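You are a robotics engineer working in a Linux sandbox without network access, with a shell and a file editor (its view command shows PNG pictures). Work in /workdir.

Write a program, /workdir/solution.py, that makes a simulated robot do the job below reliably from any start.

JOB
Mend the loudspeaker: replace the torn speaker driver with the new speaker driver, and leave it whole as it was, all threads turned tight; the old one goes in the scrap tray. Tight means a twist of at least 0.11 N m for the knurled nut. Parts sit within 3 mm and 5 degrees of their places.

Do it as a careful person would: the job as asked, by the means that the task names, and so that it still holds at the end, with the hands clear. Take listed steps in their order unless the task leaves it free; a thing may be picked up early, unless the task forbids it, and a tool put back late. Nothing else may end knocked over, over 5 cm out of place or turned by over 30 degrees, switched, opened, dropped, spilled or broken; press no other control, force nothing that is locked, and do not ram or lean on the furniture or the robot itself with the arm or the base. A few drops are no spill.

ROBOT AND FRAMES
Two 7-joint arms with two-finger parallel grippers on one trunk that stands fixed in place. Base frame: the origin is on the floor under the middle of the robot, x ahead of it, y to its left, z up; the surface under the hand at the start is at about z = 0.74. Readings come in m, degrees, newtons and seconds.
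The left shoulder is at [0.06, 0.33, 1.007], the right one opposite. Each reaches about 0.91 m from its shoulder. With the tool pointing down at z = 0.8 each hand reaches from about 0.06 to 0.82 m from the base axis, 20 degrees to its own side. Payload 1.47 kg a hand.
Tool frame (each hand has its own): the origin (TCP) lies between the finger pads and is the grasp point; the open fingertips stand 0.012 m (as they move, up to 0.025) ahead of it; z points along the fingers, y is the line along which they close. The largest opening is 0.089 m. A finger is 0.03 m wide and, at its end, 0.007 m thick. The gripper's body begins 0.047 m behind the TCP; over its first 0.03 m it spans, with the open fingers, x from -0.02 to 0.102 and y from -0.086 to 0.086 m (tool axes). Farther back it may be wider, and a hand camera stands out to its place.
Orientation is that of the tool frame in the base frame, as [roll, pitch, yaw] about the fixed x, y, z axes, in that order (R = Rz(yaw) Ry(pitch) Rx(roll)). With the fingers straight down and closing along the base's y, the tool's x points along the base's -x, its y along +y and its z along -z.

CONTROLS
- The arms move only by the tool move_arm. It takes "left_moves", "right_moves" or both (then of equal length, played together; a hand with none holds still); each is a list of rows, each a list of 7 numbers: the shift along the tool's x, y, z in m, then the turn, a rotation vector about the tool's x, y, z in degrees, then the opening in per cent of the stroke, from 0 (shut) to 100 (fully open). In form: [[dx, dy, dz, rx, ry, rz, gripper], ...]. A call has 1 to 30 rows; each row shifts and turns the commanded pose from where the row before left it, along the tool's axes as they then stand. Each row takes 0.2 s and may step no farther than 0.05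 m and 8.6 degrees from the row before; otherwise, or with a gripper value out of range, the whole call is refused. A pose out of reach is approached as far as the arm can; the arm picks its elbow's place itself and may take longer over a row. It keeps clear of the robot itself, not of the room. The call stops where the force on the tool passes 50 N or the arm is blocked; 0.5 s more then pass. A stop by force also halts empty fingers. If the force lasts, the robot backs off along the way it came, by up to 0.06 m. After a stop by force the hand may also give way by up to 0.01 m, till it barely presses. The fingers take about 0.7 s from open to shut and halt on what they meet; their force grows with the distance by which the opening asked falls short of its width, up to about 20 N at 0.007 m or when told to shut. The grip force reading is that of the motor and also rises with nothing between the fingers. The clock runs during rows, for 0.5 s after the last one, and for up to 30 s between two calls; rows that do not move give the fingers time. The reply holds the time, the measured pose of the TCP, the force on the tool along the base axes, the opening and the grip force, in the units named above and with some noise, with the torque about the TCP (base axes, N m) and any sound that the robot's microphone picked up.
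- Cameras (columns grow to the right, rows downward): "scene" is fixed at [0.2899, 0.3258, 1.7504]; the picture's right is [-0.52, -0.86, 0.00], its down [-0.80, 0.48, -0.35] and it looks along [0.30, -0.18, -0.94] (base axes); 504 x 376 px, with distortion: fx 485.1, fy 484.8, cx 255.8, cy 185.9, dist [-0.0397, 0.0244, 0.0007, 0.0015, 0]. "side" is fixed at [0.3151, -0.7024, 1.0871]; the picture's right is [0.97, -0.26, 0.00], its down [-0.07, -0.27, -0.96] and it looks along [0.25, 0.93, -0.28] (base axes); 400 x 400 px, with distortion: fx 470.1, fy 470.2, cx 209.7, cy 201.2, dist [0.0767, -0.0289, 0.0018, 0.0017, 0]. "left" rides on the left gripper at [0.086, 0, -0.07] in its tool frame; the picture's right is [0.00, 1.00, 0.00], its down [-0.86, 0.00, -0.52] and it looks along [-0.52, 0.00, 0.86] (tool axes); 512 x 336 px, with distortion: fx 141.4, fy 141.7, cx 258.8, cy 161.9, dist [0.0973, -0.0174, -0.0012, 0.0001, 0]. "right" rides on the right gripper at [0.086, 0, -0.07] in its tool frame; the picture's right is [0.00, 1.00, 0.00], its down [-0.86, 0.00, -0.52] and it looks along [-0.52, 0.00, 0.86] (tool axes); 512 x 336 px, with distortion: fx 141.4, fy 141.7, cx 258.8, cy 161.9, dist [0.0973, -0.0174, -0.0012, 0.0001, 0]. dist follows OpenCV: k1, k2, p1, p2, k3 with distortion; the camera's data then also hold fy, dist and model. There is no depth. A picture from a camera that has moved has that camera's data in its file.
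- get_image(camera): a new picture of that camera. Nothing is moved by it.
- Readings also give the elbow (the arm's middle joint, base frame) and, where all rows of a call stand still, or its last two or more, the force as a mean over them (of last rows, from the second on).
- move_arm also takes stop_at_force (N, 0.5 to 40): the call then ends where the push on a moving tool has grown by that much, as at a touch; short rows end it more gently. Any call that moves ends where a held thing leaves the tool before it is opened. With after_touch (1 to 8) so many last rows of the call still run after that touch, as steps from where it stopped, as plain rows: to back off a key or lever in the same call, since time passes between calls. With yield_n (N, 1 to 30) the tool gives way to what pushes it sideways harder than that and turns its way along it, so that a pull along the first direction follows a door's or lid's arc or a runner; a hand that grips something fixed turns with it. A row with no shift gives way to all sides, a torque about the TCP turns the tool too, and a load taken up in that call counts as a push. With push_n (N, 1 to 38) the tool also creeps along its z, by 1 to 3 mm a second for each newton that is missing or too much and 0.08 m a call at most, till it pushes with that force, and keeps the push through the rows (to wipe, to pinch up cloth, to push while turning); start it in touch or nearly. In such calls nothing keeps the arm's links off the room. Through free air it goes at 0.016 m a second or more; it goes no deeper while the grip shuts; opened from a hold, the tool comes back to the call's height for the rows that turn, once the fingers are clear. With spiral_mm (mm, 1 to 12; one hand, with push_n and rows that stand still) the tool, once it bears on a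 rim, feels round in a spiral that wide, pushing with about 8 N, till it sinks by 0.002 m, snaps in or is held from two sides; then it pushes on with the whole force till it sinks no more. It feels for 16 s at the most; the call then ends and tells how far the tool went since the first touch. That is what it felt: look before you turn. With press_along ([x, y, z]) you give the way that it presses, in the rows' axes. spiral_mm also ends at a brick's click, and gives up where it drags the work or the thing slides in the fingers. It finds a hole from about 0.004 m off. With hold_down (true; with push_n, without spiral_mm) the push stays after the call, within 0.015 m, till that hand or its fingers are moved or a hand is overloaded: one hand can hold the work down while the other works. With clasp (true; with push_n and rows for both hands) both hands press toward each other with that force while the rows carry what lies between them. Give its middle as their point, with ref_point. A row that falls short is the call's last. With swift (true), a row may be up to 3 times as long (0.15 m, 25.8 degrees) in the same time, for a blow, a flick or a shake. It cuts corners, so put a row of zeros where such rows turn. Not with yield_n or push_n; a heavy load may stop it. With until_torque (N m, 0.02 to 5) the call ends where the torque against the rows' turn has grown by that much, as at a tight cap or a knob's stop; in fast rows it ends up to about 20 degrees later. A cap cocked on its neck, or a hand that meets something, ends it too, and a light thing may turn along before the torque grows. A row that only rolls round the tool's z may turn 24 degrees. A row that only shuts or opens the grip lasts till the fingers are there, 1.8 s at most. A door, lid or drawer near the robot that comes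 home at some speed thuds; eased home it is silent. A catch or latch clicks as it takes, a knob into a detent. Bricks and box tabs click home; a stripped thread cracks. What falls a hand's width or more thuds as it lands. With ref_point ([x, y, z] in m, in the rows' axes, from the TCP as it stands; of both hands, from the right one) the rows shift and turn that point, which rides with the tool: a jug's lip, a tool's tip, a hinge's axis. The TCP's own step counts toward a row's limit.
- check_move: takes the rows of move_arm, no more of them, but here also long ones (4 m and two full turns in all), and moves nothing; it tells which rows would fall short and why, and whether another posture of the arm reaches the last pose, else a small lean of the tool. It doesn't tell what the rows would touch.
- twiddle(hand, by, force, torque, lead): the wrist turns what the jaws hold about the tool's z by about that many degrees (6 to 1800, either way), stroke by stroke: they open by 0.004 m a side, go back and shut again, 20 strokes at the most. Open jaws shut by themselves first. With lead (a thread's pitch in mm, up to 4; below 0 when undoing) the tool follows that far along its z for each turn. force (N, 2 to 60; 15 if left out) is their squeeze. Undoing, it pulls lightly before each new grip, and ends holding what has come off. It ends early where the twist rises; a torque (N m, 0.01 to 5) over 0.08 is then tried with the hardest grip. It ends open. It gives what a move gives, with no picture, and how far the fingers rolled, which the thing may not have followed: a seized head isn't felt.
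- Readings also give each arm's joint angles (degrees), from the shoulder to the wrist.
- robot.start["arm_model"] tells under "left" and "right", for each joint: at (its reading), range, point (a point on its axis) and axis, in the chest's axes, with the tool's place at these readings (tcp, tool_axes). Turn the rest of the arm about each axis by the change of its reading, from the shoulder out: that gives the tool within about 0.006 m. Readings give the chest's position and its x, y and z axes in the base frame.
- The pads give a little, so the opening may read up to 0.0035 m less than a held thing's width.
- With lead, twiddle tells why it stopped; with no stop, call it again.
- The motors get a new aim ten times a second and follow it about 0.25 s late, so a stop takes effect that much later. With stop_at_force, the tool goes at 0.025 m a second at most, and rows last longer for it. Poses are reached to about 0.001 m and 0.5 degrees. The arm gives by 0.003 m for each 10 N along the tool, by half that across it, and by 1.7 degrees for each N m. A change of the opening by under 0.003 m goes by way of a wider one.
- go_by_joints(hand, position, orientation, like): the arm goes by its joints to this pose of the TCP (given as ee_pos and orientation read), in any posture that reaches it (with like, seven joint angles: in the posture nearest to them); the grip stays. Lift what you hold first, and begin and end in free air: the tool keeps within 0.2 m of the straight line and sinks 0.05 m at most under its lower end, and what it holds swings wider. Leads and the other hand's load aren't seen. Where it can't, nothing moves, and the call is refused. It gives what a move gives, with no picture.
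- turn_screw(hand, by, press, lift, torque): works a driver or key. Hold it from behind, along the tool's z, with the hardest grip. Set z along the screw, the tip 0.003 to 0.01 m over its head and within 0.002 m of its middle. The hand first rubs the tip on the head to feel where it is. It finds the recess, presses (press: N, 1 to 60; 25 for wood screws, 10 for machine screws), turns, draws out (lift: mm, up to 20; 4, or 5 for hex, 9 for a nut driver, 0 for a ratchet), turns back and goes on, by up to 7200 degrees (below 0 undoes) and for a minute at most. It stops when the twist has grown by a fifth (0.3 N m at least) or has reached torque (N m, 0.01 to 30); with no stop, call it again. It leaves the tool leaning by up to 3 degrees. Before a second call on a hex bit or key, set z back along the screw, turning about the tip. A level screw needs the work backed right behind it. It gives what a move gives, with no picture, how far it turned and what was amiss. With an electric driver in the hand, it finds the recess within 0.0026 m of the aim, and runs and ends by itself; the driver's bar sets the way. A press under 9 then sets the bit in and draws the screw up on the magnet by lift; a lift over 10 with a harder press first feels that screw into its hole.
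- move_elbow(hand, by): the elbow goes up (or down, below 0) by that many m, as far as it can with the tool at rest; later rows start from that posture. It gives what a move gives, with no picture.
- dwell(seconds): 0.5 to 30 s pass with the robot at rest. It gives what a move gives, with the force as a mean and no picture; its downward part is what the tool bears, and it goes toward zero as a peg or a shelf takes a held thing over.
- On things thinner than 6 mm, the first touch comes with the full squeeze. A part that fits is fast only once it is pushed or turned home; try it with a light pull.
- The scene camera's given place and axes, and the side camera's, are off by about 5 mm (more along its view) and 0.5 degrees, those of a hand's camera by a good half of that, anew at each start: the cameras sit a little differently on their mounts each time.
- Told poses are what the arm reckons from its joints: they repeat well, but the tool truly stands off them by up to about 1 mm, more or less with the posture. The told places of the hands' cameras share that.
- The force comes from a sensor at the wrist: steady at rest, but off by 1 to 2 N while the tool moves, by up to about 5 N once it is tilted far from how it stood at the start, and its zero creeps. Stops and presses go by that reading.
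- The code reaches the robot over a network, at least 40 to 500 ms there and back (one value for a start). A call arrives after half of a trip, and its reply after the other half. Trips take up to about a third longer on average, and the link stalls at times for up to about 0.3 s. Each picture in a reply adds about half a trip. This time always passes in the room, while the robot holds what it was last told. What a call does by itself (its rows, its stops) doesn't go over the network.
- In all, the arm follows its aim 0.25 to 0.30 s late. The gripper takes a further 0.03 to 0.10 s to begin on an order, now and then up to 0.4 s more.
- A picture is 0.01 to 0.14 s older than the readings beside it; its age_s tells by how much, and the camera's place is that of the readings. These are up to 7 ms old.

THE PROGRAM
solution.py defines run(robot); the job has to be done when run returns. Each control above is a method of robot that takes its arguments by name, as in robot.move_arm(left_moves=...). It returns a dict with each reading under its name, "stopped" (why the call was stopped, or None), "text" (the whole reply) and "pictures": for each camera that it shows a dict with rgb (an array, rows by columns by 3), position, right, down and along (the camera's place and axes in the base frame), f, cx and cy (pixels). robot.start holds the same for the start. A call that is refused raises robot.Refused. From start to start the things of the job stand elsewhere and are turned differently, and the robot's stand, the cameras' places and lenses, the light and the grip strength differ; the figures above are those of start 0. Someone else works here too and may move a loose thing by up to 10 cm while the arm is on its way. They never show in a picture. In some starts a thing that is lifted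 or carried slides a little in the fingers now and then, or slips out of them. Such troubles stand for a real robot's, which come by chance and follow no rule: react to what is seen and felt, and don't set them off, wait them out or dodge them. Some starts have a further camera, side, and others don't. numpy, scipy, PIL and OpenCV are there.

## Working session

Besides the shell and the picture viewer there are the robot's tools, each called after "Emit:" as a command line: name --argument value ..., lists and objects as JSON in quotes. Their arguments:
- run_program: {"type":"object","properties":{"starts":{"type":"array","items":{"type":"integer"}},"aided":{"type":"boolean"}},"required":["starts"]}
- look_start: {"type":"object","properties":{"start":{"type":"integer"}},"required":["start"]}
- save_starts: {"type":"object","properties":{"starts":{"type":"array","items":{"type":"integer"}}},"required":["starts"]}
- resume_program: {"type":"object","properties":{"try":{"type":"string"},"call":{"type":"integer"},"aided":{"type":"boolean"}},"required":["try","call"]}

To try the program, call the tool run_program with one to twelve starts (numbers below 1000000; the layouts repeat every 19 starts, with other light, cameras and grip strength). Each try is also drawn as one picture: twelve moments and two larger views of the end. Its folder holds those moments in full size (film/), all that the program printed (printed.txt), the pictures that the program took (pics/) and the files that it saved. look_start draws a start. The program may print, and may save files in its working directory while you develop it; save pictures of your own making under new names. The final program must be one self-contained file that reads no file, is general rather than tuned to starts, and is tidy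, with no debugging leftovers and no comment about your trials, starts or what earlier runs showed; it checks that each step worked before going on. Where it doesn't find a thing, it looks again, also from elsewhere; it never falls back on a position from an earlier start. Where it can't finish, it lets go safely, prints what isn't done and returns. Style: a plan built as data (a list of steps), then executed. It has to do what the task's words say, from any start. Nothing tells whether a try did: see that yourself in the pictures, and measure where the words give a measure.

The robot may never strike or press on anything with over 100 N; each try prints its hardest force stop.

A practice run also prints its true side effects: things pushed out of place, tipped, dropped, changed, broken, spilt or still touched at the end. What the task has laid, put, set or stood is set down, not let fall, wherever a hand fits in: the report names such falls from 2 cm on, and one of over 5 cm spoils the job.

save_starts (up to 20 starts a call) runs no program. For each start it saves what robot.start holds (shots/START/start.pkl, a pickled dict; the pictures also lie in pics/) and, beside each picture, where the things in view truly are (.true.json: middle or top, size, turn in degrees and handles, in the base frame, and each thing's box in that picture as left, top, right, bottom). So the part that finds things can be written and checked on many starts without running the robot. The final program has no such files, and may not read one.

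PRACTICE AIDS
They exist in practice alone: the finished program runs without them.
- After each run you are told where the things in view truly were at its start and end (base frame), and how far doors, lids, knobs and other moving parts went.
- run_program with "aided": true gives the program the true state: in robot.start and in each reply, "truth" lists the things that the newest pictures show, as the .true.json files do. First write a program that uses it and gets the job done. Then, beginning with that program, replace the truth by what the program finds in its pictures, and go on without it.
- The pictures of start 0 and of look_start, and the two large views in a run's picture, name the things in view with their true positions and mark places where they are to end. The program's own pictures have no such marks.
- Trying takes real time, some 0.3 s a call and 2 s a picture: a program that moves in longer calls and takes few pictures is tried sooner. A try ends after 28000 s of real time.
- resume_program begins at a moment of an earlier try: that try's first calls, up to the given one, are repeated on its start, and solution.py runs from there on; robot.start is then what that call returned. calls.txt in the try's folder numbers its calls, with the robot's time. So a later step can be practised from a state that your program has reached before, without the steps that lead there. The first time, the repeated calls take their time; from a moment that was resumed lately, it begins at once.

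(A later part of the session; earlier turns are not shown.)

```bash
cd /workdir && cat parts/4_job.py
```

```text
# ------------------------------------------------------------------------------------- the job

SURVEY_STATIONS = [
    {"right": [(0.45, -0.20, 90)], "left": [(0.45, 0.05, -90), (0.45, 0.38, -90)]},
    {"right": [(0.52, -0.30, -90)], "left": [(0.52, 0.20, 90), (0.52, 0.52, 90)]}]
HAND_FOOTPRINT = box(-0.04, 0.105, 0.09, 0.02)[0]
NUT_SPOTS = np.sign(STUDS) * (0.060, 0.040)
NUDGES = np.vstack([(0, 0), oval((0, 0), 0.0008, 0.0008, 6)[0][[0, 3, 1, 4, 2, 5]],
                    oval((0, 0), 0.0016, 0.0016, 8)[0]])
BORE_MOUTH = NUT_HEIGHT - 0.0006
NUT_OPENING = 0.022
NUT_GRIP = BAFFLE + 0.039
NUT_FREE = NUT_GRIP + 0.012
SWING = 288.0
SEEN, PLAINLY_SEEN = 0.33, 0.55
SNUG, TIGHT = 0.06, 0.125
IN_HAND = (0.004, 0.001, 0.005, 0.005, 0.03, 0.03)
ON_SEAT = (0.003, 0.003, 0.005, 0.01, 0.03, 0.03)
TRAY_FLOOR = TABLE + 0.004


class Job:
    def __init__(self, robot):
        self.robot = robot
        self.arms = [Arm(robot, "left"), Arm(robot, "right")]
        self.surveys, self.views = 0, []
        self.places = {}
        self.rests_at = {CABINET.name: BAFFLE, GRILLE.name: BAFFLE, TORN_DRIVER.name: BAFFLE,
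                         NEW_DRIVER.name: TABLE + MAGNET + 0.002, SCRAP_TRAY.name: TABLE}
        self.cabinet_look = CLOSED_CABINET
        self.carried, self.astray, self.in_trouble = None, None, False
        self.nuts = ["on its stud"] * len(STUDS)
        self.taken_spots = []

    # ---- looking

    @property
    def cabinet(self):
        return self.places[CABINET.name]

    def on_cabinet(self, point, height):
        return from_place(self.cabinet, (*point, height - BAFFLE))

    def off_cabinet(self, points):
        """How far points lie outside the cabinet's footprint."""
        return outside(np.append(self.on_cabinet((0.032, 0), BAFFLE), self.cabinet[3]), CABINET.size, points)

    def survey(self):
        """Picture the whole table from both hands and from the scene camera; each time from elsewhere."""
        stations = SURVEY_STATIONS[self.surveys % len(SURVEY_STATIONS)]
        self.surveys, self.views = self.surveys + 1, []
        for arm in self.arms[::-1]:
            arm.rest()
        for arm in self.arms[::-1]:
            for x, y, yaw in stations[arm.side]:
                arm.travel((x, y, 1.06), yaw)
                self.views.append(arm.look())
            arm.rest()
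        self.views.append(View(self.robot.get_image(camera="scene")["pictures"]["scene"]))

    def best_match(self, views, thing, near=None):
        """The best place for a thing in any of the pictures, or None. One that is astray may lie anyhow."""
        astray, best = thing is self.astray, (0.2, None)
        heights = (TRAY_FLOOR + thing.foot, BAFFLE + 0.008) if astray else (self.rests_at[thing.name],)
        for view, height in product(views, heights):
            for place, score in search(view, thing, height, near):
                fit = refine([view], thing, place, ASKEW, WIDE) if astray else refine([view], thing, place, LEVEL)
                if fit.share > SEEN and fit.tilt < 40 and score * fit.share > best[0]:
                    best = (score * fit.share, fit.place if astray else np.insert(fit.place[[0, 1, 3]], 2, height))
        return best[1]

    def remember(self, thing, place):
        """Note a place. A thing whose ends look alike is taken to have turned as little as possible."""
        before = self.places.get(thing.name)
        if thing.name != CABINET.name and before is not None and abs(wrap(place[3] - before[3])) > 90:
            place = place + (0, 0, 0, 180)
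        self.places[thing.name] = place
        return place

    def find(self, thing, afresh=False):
        """Find a thing in the survey pictures, taking new ones if it is not there."""
        for attempt in range(3):
            if afresh or attempt:
                self.survey()
            place = self.best_match(self.views, thing)
            if place is not None:
                return self.remember(thing, place)
        raise Setback(f"the {thing.name} is not to be seen")

    def work_with(self, arm):
        self.other_arm(arm).rest()
        if arm.aim[2] > 1.02:
            arm.travel((0.42, 0.25 * arm.sign, 1.0), 0.0)
        return arm

    def glance(self, arm, thing):
        """Look for a thing near its last place from where the hand is. Returns how far it is from there."""
        before = self.places[thing.name]
        place = self.best_match([arm.look()], thing, before)
        if place is None:
            return np.inf
        place = self.remember(thing, place)
        return apart(before, place)

    def spot(self, arm, thing):
        """Go over a thing, wherever it has got to, and measure its place from there."""
        for _ in range(5):
            place = self.places[thing.name]
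            yaw = arm.easy_yaw(place, place[3] + 90)
            self.work_with(arm).hover(place[:3] - about_z(yaw) @ (0.04, 0, 0), max(0.92, place[2] + 0.15), yaw)
            moved = self.glance(arm, thing)
            if moved < 0.02:
                return self.places[thing.name]
            if moved == np.inf:
                self.find(thing, afresh=True)
        raise Setback(f"the {thing.name} is not where it was seen")

    def sight_cabinet(self, view):
        """Bring the cabinet's place up to date from a close picture. Returns whether it is still there."""
        fit = refine([view], self.cabinet_look, self.cabinet, spans=(5, 3, 2, 2))
        if fit.share > PLAINLY_SEEN:
            self.remember(CABINET, fit.place)
        return fit.share > PLAINLY_SEEN

    def over_cabinet(self, point=(0, 0), yaw=None, height=0.885):
        """Go over a point of the cabinet, in line with it unless a yaw is given, and look."""
        arm = self.work_with(self.arm)
        target = self.on_cabinet(point, height)
        arm.hover(target, height, arm.easy_yaw(target, self.cabinet[3]) if yaw is None else yaw)
        view = arm.look()
        if not self.sight_cabinet(view):
            raise Setback("the cabinet is not where it was")
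        return view

    def look_all_round(self, points, height):
        """Four pictures from four sides, over these points of the cabinet."""
        arm, views = self.arm, []
        for twist, point in zip((-135, -45, 45, 135), points):
            target = self.on_cabinet(point, height)
            arm.hover(target, height, arm.bearing(target) + twist)
            views.append(arm.look())
        return views

    def calibrate(self, height):
        """Find how the camera sits on the working hand, by looking at the cabinet from all round."""
        arm, views = self.arm, self.look_all_round([(0, 0), (0.05, 0), (-0.05, 0), (0, 0)], height)
        fit = refine(views, self.cabinet_look, self.cabinet, spans=(8, 6, 4, 2.5, 2, 2), calibrate=True)
        if fit.share < SEEN:
            arm.mount[:] = 0.0
            raise Setback("the pictures of the cabinet do not agree")
        self.remember(CABINET, fit.place)

    def free_spot(self, thing, arms, near):
        """A pose (x, y, z, yaw of the tool) at which the arms can set a thing down on the bare mat."""
        step, margin = 0.005, 30
        points = grid((0.58, 0.12), 0.55, 0.75, step) + (0, 0, TABLE)
        off_cabinet = self.off_cabinet(points)
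        taken = off_cabinet == 0
        for place, size in self.taken_spots + [
                (self.places[other.name], other.size) for other in (GRILLE, NEW_DRIVER, TORN_DRIVER, SCRAP_TRAY)
                if other is not thing and other.name in self.places]:
            taken |= outside(place, size, points) == 0
        room = mat_clearance(self.views, points, step, taken)
        inner = points[margin:-margin, margin:-margin]
        length, width = np.divide(thing.size, 2)
        outline = np.vstack([box(-length, length, width, 0.015)[0], line(-length, length),
                             box(-0.016, 0.016, width + 0.02, 0.015)[0]])

        def least(field, shape, yaw):
            cells = margin + np.round(shape @ about_z(yaw)[:2, :2].T / step).astype(int)
            return np.min([field[i:i + inner.shape[0], j:j + inner.shape[1]] for i, j in cells], axis=0)

        usable = np.ones(inner.shape[:2], bool)
        for arm in arms:
            distance = np.linalg.norm(inner[..., :2] - arm.shoulder[:2], axis=-1)
            usable &= (distance > 0.27) & (distance < REACH - 0.01)
        way = np.linalg.norm(inner[..., :2] - near[:2], axis=-1)
        best = (0.0, None)
        for yaw in range(-130, 131, 10):
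            clearance = np.minimum(least(room, outline, yaw), least(off_cabinet, HAND_FOOTPRINT, yaw))
            bearing = np.degrees(np.arctan2(*(inner[..., :2] - arms[0].shoulder[:2]).T[::-1])).T
            fits = usable & (clearance > 0.008) & (np.abs(yaw - bearing) < 140)
            merit = np.where(fits, 0.1 + np.minimum(clearance, 0.04) - 0.04 * way, 0.0)
            i, j = np.unravel_index(merit.argmax(), merit.shape)
            best = max(best, (merit[i, j], np.append(inner[i, j], yaw)), key=lambda entry: entry[0])
        if best[1] is None:
            raise Setback(f"there is no room on the mat for the {thing.name}")
        return best[1]

    # ---- taking and setting down the grille and the drivers

    def check_hold(self, arm, thing):
        if arm.read("grip_width") < 0.02:
            raise Setback(f"the {thing.name} is not in the fingers")

    def line_up(self, arm, thing, yaw):
        """Bring the open hand close over a thing. Returns its place and the tool's yaw for the grip."""
        for _ in range(4):
            place, other = self.spot(arm, thing), self.other_arm(arm)
            if arm.distance(place) > max(REACH + 0.01, other.distance(place)):
                self.move_to_mat(thing, other, arm)
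                continue
            tool_yaw = self.grip_yaw(arm, place, yaw)
            arm.hover(place, max(place[2] + 0.075, 0.87), tool_yaw)
            if thing is self.astray:
                return place, tool_yaw
            if arm.lower(place[2] + 0.075, 4.0, 0.005):
                raise Setback(f"there is no room for the hand at the {thing.name}")
            fit = refine([arm.look()], thing, place, LEVEL, WIDE)
            shift = into_place(place, fit.place[:3]) * (1, 1, 0)
            if fit.share > SEEN and np.linalg.norm(shift) < 0.012:
                place = self.remember(thing, np.append(from_place(place, shift * (0.5, 1, 1)), fit.place[3]))
                return place, tool_yaw + wrap(2 * (place[3] - tool_yaw)) / 2
        self.astray = thing
        raise Setback(f"the {thing.name} does not lie as it should")

    def take(self, arm, thing, yaw=None):
        """Grip a thing across its middle and raise it a little. Returns its place in the tool's level frame."""
        width, astray = thing.size[1], thing is self.astray
        arm.fingers(STROKE if astray else width + 0.024)
        place, tool_yaw = self.line_up(arm, thing, yaw)
        tips = place[2] + (-0.006 if thing.foot else 0.005) - 0.003 * astray
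        if place[2] >= BAFFLE:
            tips = max(tips, BAFFLE - 0.0008)
        grip = tips + fingertips(width)
        arm.glide([*place[:2], arm.aim[2]], tool_yaw)
        if arm.lower(grip, 4.0, 0.005) and arm.aim[2] > grip + 0.012 * astray:
            raise Setback(f"the fingers struck something beside the {thing.name}")
        held = np.array([0, 0, place[2] - arm.aim[2], wrap(place[3] - tool_yaw)])
        self.carried = (arm, thing, held)
        arm.fingers(0.0)
        self.check_hold(arm, thing)
        arm.rise(arm.aim[2] + 0.015, step=0.005)
        self.check_hold(arm, thing)
        if not astray and not width - 0.010 < arm.read("grip_width") < width + 0.003:
            raise Setback(f"the {thing.name} is askew in the fingers")
        return held

    def grip_yaw(self, arm, place, wanted):
        """Of the two ways round to grip a thing, the one that suits the wrist and clears the cabinet."""
        def merit(yaw):
            hand = from_place(np.append(place[:3], yaw), np.pad(HAND_FOOTPRINT, ((0, 0), (0, 1))))
            twist = abs(wrap(yaw - arm.bearing(place)))
            clear = place[2] > BAFFLE - 0.01 or self.off_cabinet(hand).min() > 0.005
            return twist < 160, clear, wanted is not None and abs(wrap(yaw - wanted)) < 90, -twist

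        return wrap(max((place[3], place[3] + 180), key=merit))

    def carry(self, arm, thing, point, yaw):
        arm.rise(CLEAR_HEIGHT)
        self.check_hold(arm, thing)
        arm.hover(point, CLEAR_HEIGHT, yaw)
        self.check_hold(arm, thing)

    def set_down(self, arm, thing, held, point, yaw, surface):
        """Carry a held thing to a point and lower it till it stands on the surface there."""
        self.carry(arm, thing, point, yaw)
        place = np.array([*point[:2], surface + thing.foot, yaw + held[3]])
        grip = place[2] - held[2]
        arm.glide([*point[:2], grip + 0.05], yaw)
        for force in (2.5, 6.0):
            self.check_hold(arm, thing)
            touched = arm.lower(grip - 0.012, force, 0.004)
            self.check_hold(arm, thing)
            if touched and arm.aim[2] < grip + 0.014:
                return self.let_go(arm, thing, place)
        self.taken_spots.append((place, thing.size))
        raise Setback(f"the {thing.name} does not come to rest where it should")

    def let_go(self, arm, thing, place):
        arm.fingers(min(STROKE, arm.read("grip_width") + 0.018))
        self.carried = self.astray = None
        self.places[thing.name], self.rests_at[thing.name] = place, place[2]
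        arm.rise(arm.aim[2] + 0.05)

    def other_arm(self, arm):
        return self.arms[1 - self.arms.index(arm)]

    def move_to_mat(self, thing, *arms):
        """Have the first of the arms put a thing on the mat, where each of them can reach it."""
        self.put_on_mat(thing, self.take(arms[0], thing), *arms)

    def put_on_mat(self, thing, held, *arms):
        spot = self.free_spot(thing, arms, arms[0].aim)
        self.set_down(arms[0], thing, held, spot, spot[3], TABLE)

    # ---- nuts

    def crosswise(self, point):
        """The yaw at which the fingers close along the cabinet and the wrist has most room to screw down."""
        bearing = self.arm.bearing(self.on_cabinet(point, BAFFLE))
        return bearing + SWING / 2 - (bearing + SWING / 2 - self.cabinet[3] - 90) % 180

    def straddle_nut(self, index, twist):
        """Put the open fingers round a nut on its stud, with the wrist at this twist."""
        arm, stud = self.arm, STUDS[index]
        arm.fingers(NUT_OPENING)
        self.over_cabinet(stud, arm.bearing(self.on_cabinet(stud, BAFFLE)) + twist)
        arm.glide(self.on_cabinet(stud, NUT_GRIP + 0.016))
        if arm.lower(NUT_GRIP):
            self.nuts[index] = "lost"
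            raise Setback("the fingers struck something beside the nut")
        self.nuts[index] = "in the hand"

    def release_nut(self, index, state="on its stud"):
        self.arm.fingers(NUT_OPENING)
< truncated lines 308-354 >
...")
            grip = arm.aim[2] + 0.001
            arm.rise(grip)
        self.nuts[index] = "in the hand"
        arm.fingers(0.0)
        self.check_nut_held()
        return grip - top[2] + NUT_HEIGHT

    def park_nut(self, index):
        """Stand the held nut on the baffle, beside its stud."""
        arm = self.arm
        arm.rise(NUT_FREE, step=0.003)
        self.check_nut_held()
        over_spot = self.on_cabinet(NUT_SPOTS[index], min(arm.aim[2], 0.885))
        arm.glide(over_spot, self.crosswise(NUT_SPOTS[index]), step=0.015)
        self.check_nut_held()
        touched = arm.lower(BAFFLE + 0.026, 1.5, 0.002)
        self.check_nut_held()
        if not touched:
            raise Setback("the nut did not come to stand on the baffle")
        self.release_nut(index, "parked")

    # ---- after a setback

    def put_nut_away(self, index):
        """Leave the held nut on its stud if its thread holds; if not, park it."""
        if self.nut_is_caught():
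            return self.release_nut(index)
        self.arm.rise(0.885, step=0.005)
        if not self.sight_cabinet(self.arm.look()):
            self.spot(self.arm, CABINET)
        self.park_nut(index)

    def empty_hands(self):
        """Put down whatever is held, note what has slipped, open the fingers and draw the hands up."""
        if self.carried:
            arm, thing, held = self.carried
            if arm.read("grip_width") > 0.02:
                self.put_on_mat(thing, held, arm)
            else:
                self.carried, self.astray = None, thing
                self.places[thing.name] = np.array([*arm.aim[:2], BAFFLE, arm.yaw + held[3]])
        if "in the hand" in self.nuts:
            index = self.nuts.index("in the hand")
            if self.arm.opening == 0 and self.arm.read("grip_width") > 0.009:
                self.put_nut_away(index)
            else:
                self.nuts[index] = "lost"
        for arm in self.arms:
            if arm.opening == 0:
                arm.fingers(min(STROKE, arm.read("grip_width") + 0.012))
            arm.rise(CLEAR_HEIGHT)

    def retrieve_nut(self, index):
        """Look all over the cabinet for a nut that is not accounted for, and put it away."""
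        arm = self.arm
        arm.fingers(STROKE)
        known = [self.on_cabinet(NUT_SPOTS[other] if state == "parked" else STUDS[other], BAFFLE)[:2]
                 for other, state in enumerate(self.nuts) if state != "lost"]
        for middle in (STUDS[index] * 0.9, (0, 0), -STUDS[index]):
            views = self.look_all_round([middle] * 4, 0.89)
            tops = standing_nuts(views, self.on_cabinet(middle, BAFFLE), 0.08, BAFFLE + np.arange(0.017, 0.03, 0.001))
            strays = [top for top in tops if all(np.linalg.norm(top[:2] - point) > 0.008 for point in known)]
            if strays:
                top = min(strays, key=lambda top: np.linalg.norm(top - self.on_cabinet(STUDS[index], BAFFLE)))
                arm.fingers(NUT_OPENING + 0.004)
                arm.hover(top, 0.885, self.crosswise(into_place(self.cabinet, top)[:2]))
                self.grip_nut(index, top)
                return self.put_nut_away(index)
        raise Setback("a nut is not to be found")

    def recover(self):
        """Bring everything back to a known place."""
        self.empty_hands()
        if CABINET.name in self.places:
            self.arm.aim_is_sure = False
            self.spot(self.arm, CABINET)
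        if self.astray:
            self.move_to_mat(self.astray, self.arm)
        while "lost" in self.nuts:
            self.retrieve_nut(self.nuts.index("lost"))
        self.in_trouble = False

    def give_up(self):
        """Leave everything at rest and the hands clear."""
        troubles = (Setback, self.robot.Refused)
        with suppress(*troubles):
            self.empty_hands()
        for arm in self.arms:
            with suppress(*troubles):
                if arm.opening == 0:
                    arm.lower(TABLE + fingertips(0.0))
                    arm.fingers(min(STROKE, arm.read("grip_width") + 0.012))
                arm.rest()

    # ---- the steps of the plan

    def get_bearings(self):
        self.survey()
        for thing in (CABINET, NEW_DRIVER, SCRAP_TRAY):
            self.find(thing)
        self.arm = arm = min(self.arms, key=lambda arm: max(
            arm.distance(self.on_cabinet(stud, BAFFLE)) for stud in STUDS))
        self.spot(arm, CABINET)
        arm.fingers(0.0)
        top = BAFFLE + GRILLE_HEIGHT + fingertips(0.0)
        arm.glide(self.on_cabinet((0, 0), top + 0.012))
        if not arm.lower(top - 0.010, 2.0, 0.002):
            raise Setback("the fingers did not find the top of the grille")
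        arm.datum[2] += arm.aim[2] - top
        arm.aim[2] = top
        arm.rise(CLEAR_HEIGHT)
        arm.fingers(STROKE)
        self.calibrate(0.93)

    def remove_grille(self):
        self.places.setdefault(GRILLE.name, self.cabinet)
        if self.rests_at[GRILLE.name] == TABLE:
            return
        self.cabinet_look = CABINET
        self.move_to_mat(GRILLE, self.arm)

    def study_cabinet(self):
        self.cabinet_look = OPEN_CABINET
        self.arm.fingers(STROKE)
        self.over_cabinet()
        self.calibrate(0.89)

    def remove_nut(self, index):
        if self.nuts[index] == "parked":
            return
        self.straddle_nut(index, -SWING / 2)
        for stroke in range(24):
            self.turn_nut(SWING)
            if stroke >= 6 and not self.nut_is_caught() and not self.nut_is_caught():
                return self.park_nut(index)
        raise Setback("the nut does not come off")

    def scrap_torn_driver(self):
        torn = self.places.setdefault(TORN_DRIVER.name, self.cabinet)
        arm = self.arm
        if arm.distance(self.places[SCRAP_TRAY.name]) > REACH:
            arm = self.other_arm(arm)
            if torn[2] >= BAFFLE:
                self.move_to_mat(TORN_DRIVER, self.arm, arm)
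        tray = self.spot(arm, SCRAP_TRAY)
        self.set_down(arm, TORN_DRIVER, self.take(arm, TORN_DRIVER), tray, arm.easy_yaw(tray, tray[3]), TRAY_FLOOR)
        tray = self.spot(arm, SCRAP_TRAY)
        if self.glance(arm, TORN_DRIVER) == np.inf:
            self.spot(arm, TORN_DRIVER)
        if outside(tray, SCRAP_TRAY.size, corners_of(TORN_DRIVER, self.places[TORN_DRIVER.name])).max() > 0:
            self.astray = TORN_DRIVER
            raise Setback("the torn driver is not in the scrap tray")

    def sight_held(self, thing, held):
        """Measure how a thing sits in the fingers. Returns that, and the picture with the thing left out."""
        view, tool = self.arm.look(), self.arm.place()
        guess = np.append(from_place(tool, held[:3]), tool[3] + held[3])
        fit = refine_widely(view, thing, guess, IN_HAND)
        if fit.share < PLAINLY_SEEN:
            raise Setback(f"the {thing.name} does not sit in the fingers as it should")
        view.hide(corners_of(thing, fit.place))
        return np.append(into_place(tool, fit.place[:3]), wrap(fit.place[3] - tool[3])), view

    def bring_over_seat(self, held, height, nudge=(0, 0)):
        """Line a held thing up with its seat on the cabinet, its origin at this height."""
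        arm = self.arm
        yaw = arm.yaw + wrap(2 * (self.cabinet[3] - held[3] - arm.yaw)) / 2
        arm.glide(self.on_cabinet(nudge, height) - about_z(yaw) @ held[:3], yaw)

    def carry_to_cabinet(self, thing, held):
        """Carry a thing to beside the cabinet, from where both can be seen, look, and go on over the seat."""
        arm, before = self.arm, self.cabinet
        yaw = arm.easy_yaw(before, before[3])
        for beside in sorted((self.on_cabinet((0, y), BAFFLE) for y in (-0.145, 0.145)), key=arm.distance):
            self.carry(arm, thing, beside, yaw)
            with suppress(Setback):
                held, view = self.sight_held(thing, held)
                if self.sight_cabinet(view):
                    break
        else:
            raise Setback(f"the {thing.name} and the cabinet are not both where they should be")
        if apart(before, self.cabinet) < 0.0025:
            self.remember(CABINET, before)
        self.carry(arm, thing, self.cabinet, yaw)
        return held

    def check_seated(self, thing, gap):
        """Look whether a thing that has been let go lies flat in its place, within this gap of the baffle."""
        arm = self.arm
        arm.hover(self.cabinet, 0.89, arm.yaw)
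        view = arm.look()
        self.sight_cabinet(view)
        fit = refine_widely(view, thing, self.cabinet, ON_SEAT)
        if fit.share < SEEN or np.linalg.norm(fit.place[:3] - self.cabinet[:3]) > gap or fit.tilt > 3:
            self.astray = thing
            raise Setback(f"the {thing.name} does not lie flat in its place")

    def fit_new_driver(self):
        arm = self.arm
        held = self.take(arm, NEW_DRIVER)
        held = self.carry_to_cabinet(NEW_DRIVER, held)
        self.bring_over_seat(held, BAFFLE + MAGNET + 0.012)
        for attempt in range(6):
            for height in (STUD_HEIGHT + 0.008, STUD_HEIGHT + 0.004):
                held, view = self.sight_held(NEW_DRIVER, held)
                if not self.sight_cabinet(view):
                    raise Setback("the cabinet is not where it was")
                self.bring_over_seat(held, BAFFLE + height)
            on_studs = BAFFLE + STUD_HEIGHT - held[2]
            arm.lower(BAFFLE + 0.018, 2.5, 0.002)
            self.check_hold(arm, NEW_DRIVER)
            if arm.aim[2] > on_studs - 0.003:
                arm.play([arm.row()] * 3, push_n=4, spiral_mm=2)
            if arm.aim[2] < on_studs - 0.003:
                break
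            arm.rise(on_studs + 0.006)
        else:
            raise Setback("the new driver does not go over the studs")
        self.let_go(arm, NEW_DRIVER, self.cabinet)
        self.check_seated(NEW_DRIVER, 0.003)

    def slip_over_stud(self, index, on_tip, off_centre):
        """Lower the held nut straight down, a little to one side after the other, till it sinks over its stud.

        It is neither turned nor slid while it bears on the stud's rim.
        """
        arm, yaw = self.arm, self.crosswise(STUDS[index])
        for nudge in NUDGES:
            arm.rise(on_tip + 0.006, step=0.005)
            self.check_nut_held()
            aside = about_z(yaw) @ (nudge[0] - off_centre, nudge[1], 0)
            arm.glide(self.on_cabinet(STUDS[index], on_tip + 0.006) + aside, yaw, step=0.015)
            self.check_nut_held()
            touched = arm.lower(on_tip - 0.0075, 2.0, 0.0015)
            self.check_nut_held()
            if touched and arm.aim[2] < on_tip - 0.0035:
                return
            if not touched:
                break
        raise Setback("the nut does not go over its stud")

    def fit_nut(self, index):
        """Set a parked nut on its stud and turn it till its thread takes."""
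        if self.nuts[index] == "on its stud":
            return
        arm, spot = self.arm, NUT_SPOTS[index]
        arm.fingers(NUT_OPENING + 0.004)
        view = self.over_cabinet(spot, self.crosswise(spot))
        top = find_bore(view, self.on_cabinet(spot, BAFFLE + BORE_MOUTH), 0.007)
        if top is None:
            self.nuts[index] = "lost"
            raise Setback("the nut is not where it was put")
        on_tip = BAFFLE + STUD_HEIGHT + self.grip_nut(index, np.append(top[:2], BAFFLE + NUT_HEIGHT))
        self.slip_over_stud(index, on_tip, into_place(arm.place(), top)[0])
        for attempt in range(3):
            if attempt:
                arm.lower(on_tip - 0.0075, 2.0, 0.0015)
                self.regrip_nut(SWING / 2)
            arm.move(arm.aim - (0, 0, 0.001), pointing_down(arm.yaw))
            self.turn_nut(-SWING, regrip=False)
            if self.nut_is_caught():
                return self.release_nut(index)
        raise Setback("the nut does not take the thread")

    def run_nut_down(self, index):
        self.fit_nut(index)
        self.straddle_nut(index, SWING / 2)
        if not any(self.turn_nut(-SWING, until_torque=SNUG) for _ in range(14)):
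            raise Setback("the nut does not come down on the driver")
        self.release_nut(index)

    def tighten_nut(self, index):
        """Turn till the fingers slip over the knurl, then measure that the nut stands a tight twist."""
        arm = self.arm
        if self.nuts[index] != "on its stud":
            self.run_nut_down(index)
        self.straddle_nut(index, SWING / 2)
        zero = arm.twist()
        for attempt in range(8):
            for _ in range(1 if attempt else 4):
                self.turn_nut(-SWING)
            self.regrip_nut(SWING / 2)
            missing = max(0.03, TIGHT - (arm.twist() - zero))
            if self.turn_nut(-100, regrip=False, per_row=6, until_torque=missing):
                return self.release_nut(index)
        raise Setback("the nut does not come tight")

    def lay_grille(self):
        """Lay the grille in its seat, a little to one side after the other, till it is heard to snap in."""
        arm = self.arm
        turn = arm.easy_yaw(self.cabinet, self.cabinet[3]) - self.cabinet[3]
        held = self.take(arm, GRILLE, self.places[GRILLE.name][3] + turn)
        held, _ = self.sight_held(GRILLE, self.carry_to_cabinet(GRILLE, held))
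        self.bring_over_seat(held, BAFFLE + 0.028)
        seated = BAFFLE - held[2]
        arm.sounds.clear()
        for nudge in NUDGES[:9] * (1.3, 1.0):
            arm.rise(seated + 0.010)
            self.bring_over_seat(held, max(arm.aim[2] + held[2], BAFFLE + 0.010), nudge)
            arm.lower(seated - 0.004, 5.0, 0.002)
            self.check_hold(arm, GRILLE)
            if arm.aim[2] > seated + 0.008:
                raise Setback("the grille does not go over the nuts")
            if arm.heard_snap():
                break
        else:
            arm.play([arm.row()] * 3, push_n=6, spiral_mm=3)
            self.check_hold(arm, GRILLE)
        self.let_go(arm, GRILLE, self.cabinet)

    def fit_grille(self):
        """Lay the grille on, then press on its rim: it may have sprung up as the fingers opened."""
        arm = self.arm
        if self.rests_at[GRILLE.name] == TABLE:
            self.cabinet_look = OPEN_CABINET
            arm.fingers(STROKE)
            self.over_cabinet(height=0.9)
        self.lay_grille()
        self.cabinet_look = CABINET
        self.check_seated(GRILLE, 0.005)
        arm.fingers(0.044)
        top = BAFFLE + GRILLE_HEIGHT + fingertips(0.044)
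        for along in (0.0, 0.06, -0.06):
            arm.glide(self.on_cabinet((along, 0), top + 0.01))
            arm.lower(top - 0.004, 6.0, 0.002)
            arm.rise(top + 0.01)
            if arm.heard_snap():
                return self.check_seated(GRILLE, 0.003)
        raise Setback("the grille does not snap in")

    def stand_clear(self):
        for arm in self.arms:
            arm.rest()
```

```bash
cd /workdir && cat parts/5_plan.py parts/8_dev.py build.sh exp.sh ed.py
```

```text
# ------------------------------------------------------------------------------------ the plan

# After a step that is not vital has failed, the rest is still worth doing.
Step = namedtuple("Step", "what action arguments vital", defaults=[(), True])
TRIES = 6

PLAN = [
    Step("find the loudspeaker, the new driver and the scrap tray", Job.get_bearings),
    Step("take the grille off", Job.remove_grille),
    Step("measure the open cabinet", Job.study_cabinet),
    *[Step(f"take nut {index + 1} off", Job.remove_nut, (index,)) for index in range(4)],
    Step("put the torn driver in the scrap tray", Job.scrap_torn_driver),
    Step("put the new driver in", Job.fit_new_driver),
    *[step for index in range(4) for step in (
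        Step(f"put nut {index + 1} on", Job.fit_nut, (index,)),
        Step(f"screw nut {index + 1} down", Job.run_nut_down, (index,)))],
    *[Step(f"turn nut {index + 1} tight", Job.tighten_nut, (index,), vital=False) for index in range(4)],
    Step("put the grille back", Job.fit_grille),
    Step("take the hands away", Job.stand_clear),
]


def carry_out(job, step):
    """Try a step a few times. Returns whether it worked."""
    for _ in range(TRIES):
        try:
            if job.in_trouble:
                job.recover()
            step.action(job, *step.arguments)
            return True
        except (Setback, job.robot.Refused) as trouble:
            print(f"Setback while trying to {step.what}: {trouble}.")
            job.in_trouble = True
    return False


def run(robot):
    job, undone = Job(robot), []
    for number, step in enumerate(PLAN):
        if carry_out(job, step):
            continue
        undone += PLAN[number:] if step.vital else [step]
        if step.vital:
            job.give_up()
            break
    print("Not done: " + "; ".join(step.what for step in undone) if undone else "The loudspeaker is mended.")

# ======== development only
import pickle, sys, os, traceback
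np.set_printoptions(precision=4, suppress=True, linewidth=200)
exec(open('/workdir/devcfg.py').read())
_n=[0]; TRUTH={}; LOG=open('log.txt','w'); CALLS=[0]
def log(*a): print(*a,file=LOG,flush=True)
def note_truth(rep):
    names={}
    for t in rep.get('truth') or []: names.setdefault(t['name'],[]).append(t)
    TRUTH.update(names); return names
def brief(names): return ' '.join(f"{k.split()[0] if 'driver' in k else k.split()[-1]}:{[(t['centre'],t['yaw'],t['tilt']) for t in v]}".replace(', ',',') for k,v in names.items() if any(w in k for w in('nut','driver','grille','cabinet')))
class Spy:
    def __init__(s,r):
        s.r=r; s.start=r.start; s.Refused=r.Refused
        dummy={k:[0,0,1.] for k in('position','right','down','along')}
        if RESUME: s.start=dict(r.start,pictures={'left':dummy,'right':dummy})
    def __getattr__(s,name):
        def call(**kw):
            rep=getattr(s.r,name)(**kw); CALLS[0]+=1; names=note_truth(rep)
            f=sys._getframe(1); st=[]
            while f and len(st)<9:
                if f.f_code.co_name not in('play','run','move','dev_look','wrapped'): st.append(f.f_code.co_name)
                if f.f_code.co_name=='run': break
                f=f.f_back
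            st='<'.join(st[:3])
            if name=='get_image':
                _n[0]+=1; s.last=rep; log(CALLS[0],'PIC',_n[0],kw['camera'],st,brief(names))
                if kw['camera']=='scene': pickle.dump(dict(pic=rep['pictures']['scene'],pose=None,width=None,side='scene',truth=dict(TRUTH),mount=None),open(f'v{_n[0]:03d}_scene.pkl','wb'))
            else:
                h=kw.get('hand') or ('left' if 'left_moves' in kw else 'right')
                extra=[l for l in rep['text'].split('\n') if not l.startswith(('left_','right_','chest','time','stops so far','left joints','right joints','stopped in'))]
                log(CALLS[0],rep['time'],h[0],st,{k:v for k,v in kw.items() if k in('stop_at_force','until_torque','push_n')} or '',rep[h+'_ee_pos'],rep[h+'_orientation'],'F',rep.get(h+'_mean force') or rep[h+'_contact_force'],'T',rep[h+'_ft_torque'][2],'w',rep[h+'_grip_width'],rep[h+'_grip_force'],(rep['stopped'] or '')[10:120].replace('(left hand): ','').replace('the force on the tool changed by as much as was asked','TOUCH').split(';')[0],extra or '')
            return rep
        return call
_look=Arm.look
def dev_look(self):
    v=_look(self); picture=dict(self.robot.last['pictures'][self.side],told=dict((k,self.robot.last['pictures'][self.side][k]) for k in('position','right','down','along')),position=v.position,right=v.axes[0],down=v.axes[1],along=v.axes[2])
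    pickle.dump(dict(pic=picture,pose=self.pose(),width=self.read('grip_width'),side=self.side,truth=dict(TRUTH),mount=self.mount.copy(),places=dict(JOB[0].places)),open(f'v{_n[0]:03d}_{self.side}.pkl','wb'))
    return v
Arm.look=dev_look; JOB=[None]
def spy_on(name,fmt):
    inner=globals()[name]
    def wrapped(*a,**k):
        r=inner(*a,**k); log('    ',name,fmt(a,k,r)); return r
    globals()[name]=wrapped
spy_on('refine',lambda a,k,r:f"{a[1].name} {r.place} tilt {r.tilt:.1f} share {r.share:.2f}"+(f" mount {a[0][0].mount}" if k.get('calibrate') else ''))
spy_on("search",lambda a,k,r:f"{a[1].name} "+" ".join(f"{p} {s:.2f}" for p,s in r[:2]))
spy_on("find_bore",lambda a,k,r:f"{r} off {r is not None and 1000*(r-a[1])[:2]}"); spy_on("standing_nuts",lambda a,k,r:str(r))
def state(job):
    return dict(job={k:v for k,v in job.__dict__.items() if k not in('robot','arms','arm','views','cabinet_look')},look=[CABINET,OPEN_CABINET,CLOSED_CABINET].index(job.cabinet_look) if False else [job.cabinet_look is t for t in(CLOSED_CABINET,OPEN_CABINET,CABINET)].index(True),views=[v.__dict__ for v in job.views],arm=job.arms.index(job.arm),arms=[{k:v for k,v in a.__dict__.items() if k!='robot'} for a in job.arms])
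_run=run; _Job=Job; _init=Job.__init__
def dev_init(job,robot):
    _init(job,robot); JOB[0]=job
    if RESUME:
        S=pickle.load(open(f'/workdir/runs/{RESUME[0]}/state{RESUME[1]:02d}.pkl','rb')); job.__dict__.update(S['job']); job.arm=job.arms[S['arm']]; job.cabinet_look=(CLOSED_CABINET,OPEN_CABINET,CABINET)[S['look']]
        for a,d in zip(job.arms,S['arms']): a.__dict__.update(d)
        job.views=[]
        for d in S['views']: v=View.__new__(View); v.__dict__.update(d); job.views.append(v)
        CALLS[0]=S['calls']
Job.__init__=dev_init
def dev_pics(job):
    if DEBUGPICS: job.arm.look(); job.robot.get_image(camera='scene')
def dev_step(k,step):
    def action(job,*a):
        if not os.path.exists(f'state{k:02d}.pkl'):
            S=state(job); S['calls']=CALLS[0]
            S['views']=[{**d,'maps':{n:m.astype(np.float32) for n,m in d['maps'].items() if n in('light','neutral') or k<1}} for d in S['views']] if SMALL else S['views']
            pickle.dump(S,open(f'state{k:02d}.pkl','wb'))
        log('=====',k,step.what,'after call',CALLS[0])
        try: return step.action(job,*a)
        except Exception as e:
            log('!!!!!',repr(e)); dev_pics(job); log(traceback.format_exc(limit=-3) if not isinstance(e,Setback) else ''); raise
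    return step._replace(action=action)
PLAN[:]=[dev_step(k,s) for k,s in enumerate(PLAN)][(RESUME[1] if RESUME else 0):STOP]
def run(robot):
    note_truth(robot.start)
    try: _run(Spy(robot))
    except Exception as e: log(traceback.format_exc()); print('CRASH',repr(e)[:200])
#!/bin/bash
cd /workdir
if [ "$1" = final ]; then cat parts/[1-5]_*.py > solution.py; else cat parts/[1-5]_*.py parts/8_dev.py > solution.py; echo "RESUME=${1:-None}; STOP=${2:-None}; SMALL=True; DEBUGPICS=True" > devcfg.py; fi
python3 -m pyflakes solution.py 2>/dev/null | grep -v "RESUME\|STOP\|SMALL"; python3 -m py_compile solution.py
#!/bin/bash
# exp.sh "('run',step)" file.py
./build.sh "$1"; cat $2 >> solution.py
cat >> solution.py <<'F'

def run(robot):
    note_truth(robot.start); experiment(Job(Spy(robot)))
F
def edit(p,pairs):
    p='/workdir/parts/'+p; s=open(p).read()
    for a,b in pairs:
        if isinstance(a,tuple):
            i=s.index(a[0]); j=s.index(a[1],i) if a[1] else len(s); s=s[:i]+b+s[j:]
        else:
            assert s.count(a)==1,(s.count(a),a); s=s.replace(a,b)
    open(p,'w').write(s)
```

```bash
cd /workdir && sed -n 304,358p parts/4_job.py; cat t25.py; cat lc.py; cat vt.py; ls runs | tail -15; nproc; df -h /workdir | tail -1
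```

```text
        self.nuts[index] = "in the hand"

    def release_nut(self, index, state="on its stud"):
        self.arm.fingers(NUT_OPENING)
        self.nuts[index] = state
        self.arm.rise(0.88)

    def check_nut_held(self):
        if not 0.009 < self.arm.read("grip_width") < 0.016:
            raise Setback("the nut is not in the fingers")

    def regrip_nut(self, twist):
        """Open, wind the wrist to this twist and shut on the nut."""
        arm, rows = self.arm, []
        if abs(twist - arm.wrist()) > 5:
            arm.opening = NUT_OPENING
            rows = [arm.row()] + arm.rows_turning(twist - arm.wrist())
        arm.opening = 0.0
        if arm.play(rows + [arm.row()]):
            raise Setback("the wrist was stopped as it turned back")
        self.check_nut_held()

    def turn_nut(self, angle, regrip=True, per_row=24.0, **options):
        """One stroke, as far as asked or as the wrist goes. Returns whether a rising torque ended it."""
        arm = self.arm
        if regrip:
            self.regrip_nut(-np.sign(angle) * SWING / 2)
        angle = np.clip(arm.wrist() + angle, -SWING / 2, SWING / 2) - arm.wrist()
        stopped = arm.play(arm.rows_turning(angle, per_row), **options)
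        if stopped and "torque" not in stopped:
            raise Setback("the wrist was stopped as it turned the nut")
        return bool(stopped)

    def nut_is_caught(self):
        """Pull lightly at the held nut. If its thread holds, go back; if not, stay 2.5 mm higher."""
        arm = self.arm
        start, before, height = arm.aim, arm.load(), arm.place()[2]
        arm.move(start + (0, 0, 0.0025))
        caught = before - arm.load() > 2.0 or arm.place()[2] - height < 0.0007
        if caught:
            arm.move(start)
        return caught

    def grip_nut(self, index, top):
        """Grip a standing nut by its head. Returns how far its foot is under the TCP."""
        arm, grip = self.arm, top[2] + 0.015
        arm.glide([*top[:2], grip + 0.018])
        if arm.lower(grip):
            if arm.aim[2] > grip + 0.0065:
                self.nuts[index] = "lost"
                raise Setback("the fingers struck something beside the nut")
            grip = arm.aim[2] + 0.001
            arm.rise(grip)
        self.nuts[index] = "in the hand"
        arm.fingers(0.0)
from vt import *
import re
for run in sorted(glob.glob(f'runs/{sys.argv[1]}_*')):
    step=0; out=[]; T=open(f'{run}/log.txt').read().split('\n')
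    for l in T:
        m=re.match(r'===== (\d+)',l)
        if m: step=int(m.group(1)); done=False
        if ' PIC ' in l and not done and ((step==8 and 'check_seated' in l) or (step in(10,11,13,17,21) and 'over_cabinet' in l)):
            done=True; v=vs(run,[int(l.split()[2])])[0]; c=v.d['places']['cabinet']
            c=refine([v],OPEN_CABINET,c,spans=(5,3,2,2)).place; r=refine([v],NEW_DRIVER,c,spans=(5,3,2,2)); d=1000*into_place(c,r.place[:3])
            out.append('%d:%4.1f %4.1f %4.1f°'%(step,d[0],d[1],wrap(2*(r.place[3]-c[3]))/2))
    print(run[-2:],' | '.join(out))
import sys,re
# compact log: lc.py RUN from to
run,a,b=sys.argv[1],int(sys.argv[2]),int(sys.argv[3]); keep=sys.argv[4] if len(sys.argv)>4 else 'nut|cabinet'
cur=0
for l in open(f'/workdir/runs/{run}/log.txt'):
    m=re.match(r'(\d+) ',l)
    if m: cur=int(m.group(1))
    if a<=cur<=b and l.strip():
        l=l.rstrip()
        if ' PIC ' in l:
            h=l.split()[:3]; print(' '.join(h),' '.join(w for w in l.split()[5:] if re.match(keep,w)).replace('0.','.'))
        elif m:
            l=re.sub(r'^(\d+) [\d.]+ ',r'\1 ',l); l=re.sub(r"\{'(\w+)': ([\d.]+)\}",lambda m:m.group(1)[:4]+m.group(2)[:5],l)
            l=re.sub(r'\[-?1(79|80)\.\d, -?0\.[0-4], ([-\d.]+)\]',r'y\2',l); l=re.sub(r'(\w+<\w+)<\w+',r'\1',l)
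            print(re.sub(r' +',' ',l.replace(', ',',').replace('0.','.') if False else l.replace(', ',','))[:170])
        else: print(re.sub(r' +',' ',l)[:120])
import pickle,glob,numpy as np,sys,time,cv2,os
exec(''.join(open(f).read() for f in sorted(glob.glob('/workdir/parts/[1-2]_*.py'))))
np.set_printoptions(precision=2,suppress=True,linewidth=200)
from vm import vm
def rd(s): return f'runs/{"014" if s<10 else "015"}_start{s}'
def ld(f,mount=None):
    d=pickle.load(open(f,'rb')); v=View(dict(d['pic'],position=np.array(d['pic']['position'])-d.get('datum',0)),d.get('mount') if mount is None else mount,d['pose'],d['width'] or 0); v.truth=d['truth']; v.raw=d['pic']['rgb']; v.tool=d['pose']; v.d=d; return v
def vs(s,ks,mount=None): return [ld(glob.glob(f'{rd(s) if isinstance(s,int) else s}/v{k:03d}*.pkl')[0],mount) for k in ks]
def err(p,t,sym=360,dz=None):
    return np.array([1000*(p[0]-t['centre'][0]),1000*(p[1]-t['centre'][1]),(p[3]-t['yaw']+sym/2)%sym-sym/2])
def draw(v,thing,place,span=2,k=2):
    im=cv2.resize(v.raw,None,fx=k,fy=k,interpolation=cv2.INTER_CUBIC); m=cv2.resize(v.clear,None,fx=k,fy=k)<0.5; im[m]=im[m]//2+np.array([0,60,0],np.uint8)
    for e in thing.edges:
        l,a,f,w,_=trace(v,e,place[:3],about_z(place[3]),span); p=v.project(from_place(place,l))
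        for q,g,ww,n in zip(p,f,w,a):
            ok=ww>0 and abs((q-g)@n)<0.8
            x,y=((q+.5)*k).astype(int); im[y:y+1,x:x+1]=(0,255,0) if ok else (255,0,0)
    return im
def resid(v,e,place,span=2):
    "per point: metric outward offset, outward slope of the ray (per height), facing, normal, weight"
    o,A=place[:3],about_z(place[3]); l,a,f,w,_=trace(v,e,o,A,span)
    idx=[np.argmin(np.abs(e.points-q[:2]).sum(1)) for q in l]; n=e.normals[idx] if len(l) else np.zeros((0,2))
    p=v.project(l@A.T+o); p2=v.project((l+0.001*np.c_[n,0*n[:,0]])@A.T+o)
    d=np.sum((f-p)*a,1)/np.sum((p2-p)*a,1)
    cam=(v.position-o)@A; r=l-cam; sl=np.sum(r[:,:2]*n,1)/-r[:,2]
    return np.c_[d,sl,n,w,l[:,:2],np.abs(np.sum((p2-p)*a,1))]
def report(name,R,groups):
    for gname,m in groups(R).items():
        for side,mm in(('face',R[:,1]<0),('away',R[:,1]>=0)):
            r=R[m&mm&(R[:,4]>0.3)]
            if len(r)<30: continue
            A=np.c_[np.ones(len(r)),r[:,1]]; w=r[:,7].copy()
            for _ in range(5):
                c=np.linalg.lstsq(A*w[:,None],r[:,0]*w,rcond=None)[0]; e=(r[:,0]-A@c)*r[:,7]; w=r[:,7]/np.sqrt(1+(e/0.3)**2)
            print(f'{name} {gname} {side} n={len(r)} offset {c[0]:.2f} height {c[1]:.2f} slope range {r[:,1].min():.1f} {r[:,1].max():.1f} mean {np.median(r[:,0]):.2f} sd px {np.median(np.abs(e))*1.5:.2f}')
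G=lambda R:{'x+':R[:,2]>.8,'x-':R[:,2]<-.8,'y':np.abs(R[:,3])>.8}
036_start38
036_start39
036_start40
037_start26
037_start29
037_start35
037_start36
037_start38
037_start41
037_start42
037_start43
037_start44
037_start45
037_start46
037_start47
2
/dev/vda        252G   11G   71G  14% /
```

```bash
cd /workdir && python3 t25.py 037; for s in 43 44 46; do echo == $s; grep -n '===== [89]' runs/037_start$s/log.txt | head -3; done
```

```text
26 8:-1.0  0.0  0.2° | 10:-1.2  0.5  0.2° | 11:-1.1 -0.2  0.1° | 13:-1.1 -0.1  0.5° | 17:-1.2  0.5  0.1° | 21:-0.9  0.1  0.2°
29 8:-0.1 -0.2 -0.0° | 10:-0.2 -0.3 -0.1° | 11: 0.3 -0.5 -0.1° | 13: 0.4 -0.5  0.1° | 17: 0.2 -0.3 -0.2° | 21: 0.1 -0.3  0.0°
35 8: 0.2 -0.2  0.1° | 10: 0.7 -0.2  0.1° | 11: 0.4 -0.5  0.2° | 13: 0.5 -0.5  0.3° | 17: 0.9 -0.6  0.2° | 21: 0.4 -0.4  0.1°
36 8:-0.3  0.2 -0.4° | 10:-0.1  0.3 -0.5° | 11: 0.3  0.2 -0.3° | 13:-0.1  0.0 -0.4° | 17: 0.1  0.2 -0.5° | 21:-0.2  0.2 -0.5°
38 8: 0.1  0.3 -0.3° | 10:-0.3  0.9 -0.3° | 11: 0.2  0.0 -0.3° | 13:-0.6  0.1 -0.4° | 17:-0.3  0.8 -0.3° | 21: 0.1  0.3 -0.3°
41 8: 0.3  0.1  0.4° | 10: 0.0  0.8  0.4° | 11: 0.7 -0.2  0.4° | 13:-0.0 -0.1  0.7° | 17:-0.7  0.6 -0.1° | 21: 0.3  0.1  0.4°
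42 
43 8: 0.4 -0.9 -0.0° | 10: 0.4 -0.8  0.1° | 11: 0.1 -1.2  0.1° | 13: 0.2 -1.1  0.3° | 17: 0.3 -0.7 -0.1° | 21: 0.3 -0.9 -0.1°
44 8:-0.3 -0.2 -0.9° | 10:-0.5  0.5 -0.9° | 11: 0.1 -0.5 -0.9° | 13:-0.6 -0.3 -0.8° | 17:-0.7  0.4 -1.1° | 21:-0.2 -0.2 -0.9° | 21:-0.3 -0.2 -0.9° | 21:-0.2 -0.2 -0.9°
45 8:-0.5  0.2 -0.3° | 10:-0.8  0.9 -0.3° | 11:-1.3 -0.1 -0.2° | 13:-0.8  0.1 -0.3° | 17:-0.8  0.9 -0.3° | 21:-0.5  0.2 -0.3°
46 8:-0.1  0.6 -0.5° | 10: 0.1  0.6 -0.3° | 11:-0.5  0.2 -0.4° | 13: 0.1  0.2 -0.5° | 17: 0.2  0.5 -0.4° | 21:-0.0  0.5 -0.6°
47 8:-0.3 -0.2 -0.0° | 10:-0.2  0.0  0.0° | 11: 0.0 -0.5 -0.1° | 13:-0.2 -0.6 -0.2° | 17:-0.3 -0.0 -0.1° | 21:-0.1 -0.3  0.1°
== 43
368:===== 8 put the new driver in after call 286
512:===== 8 put the new driver in after call 380
560:===== 9 put nut 1 on after call 412
== 44
421:===== 8 put the new driver in after call 337
566:===== 8 put the new driver in after call 433
615:===== 9 put nut 1 on after call 466
== 46
379:===== 8 put the new driver in after call 298
450:===== 9 put nut 1 on after call 344
```

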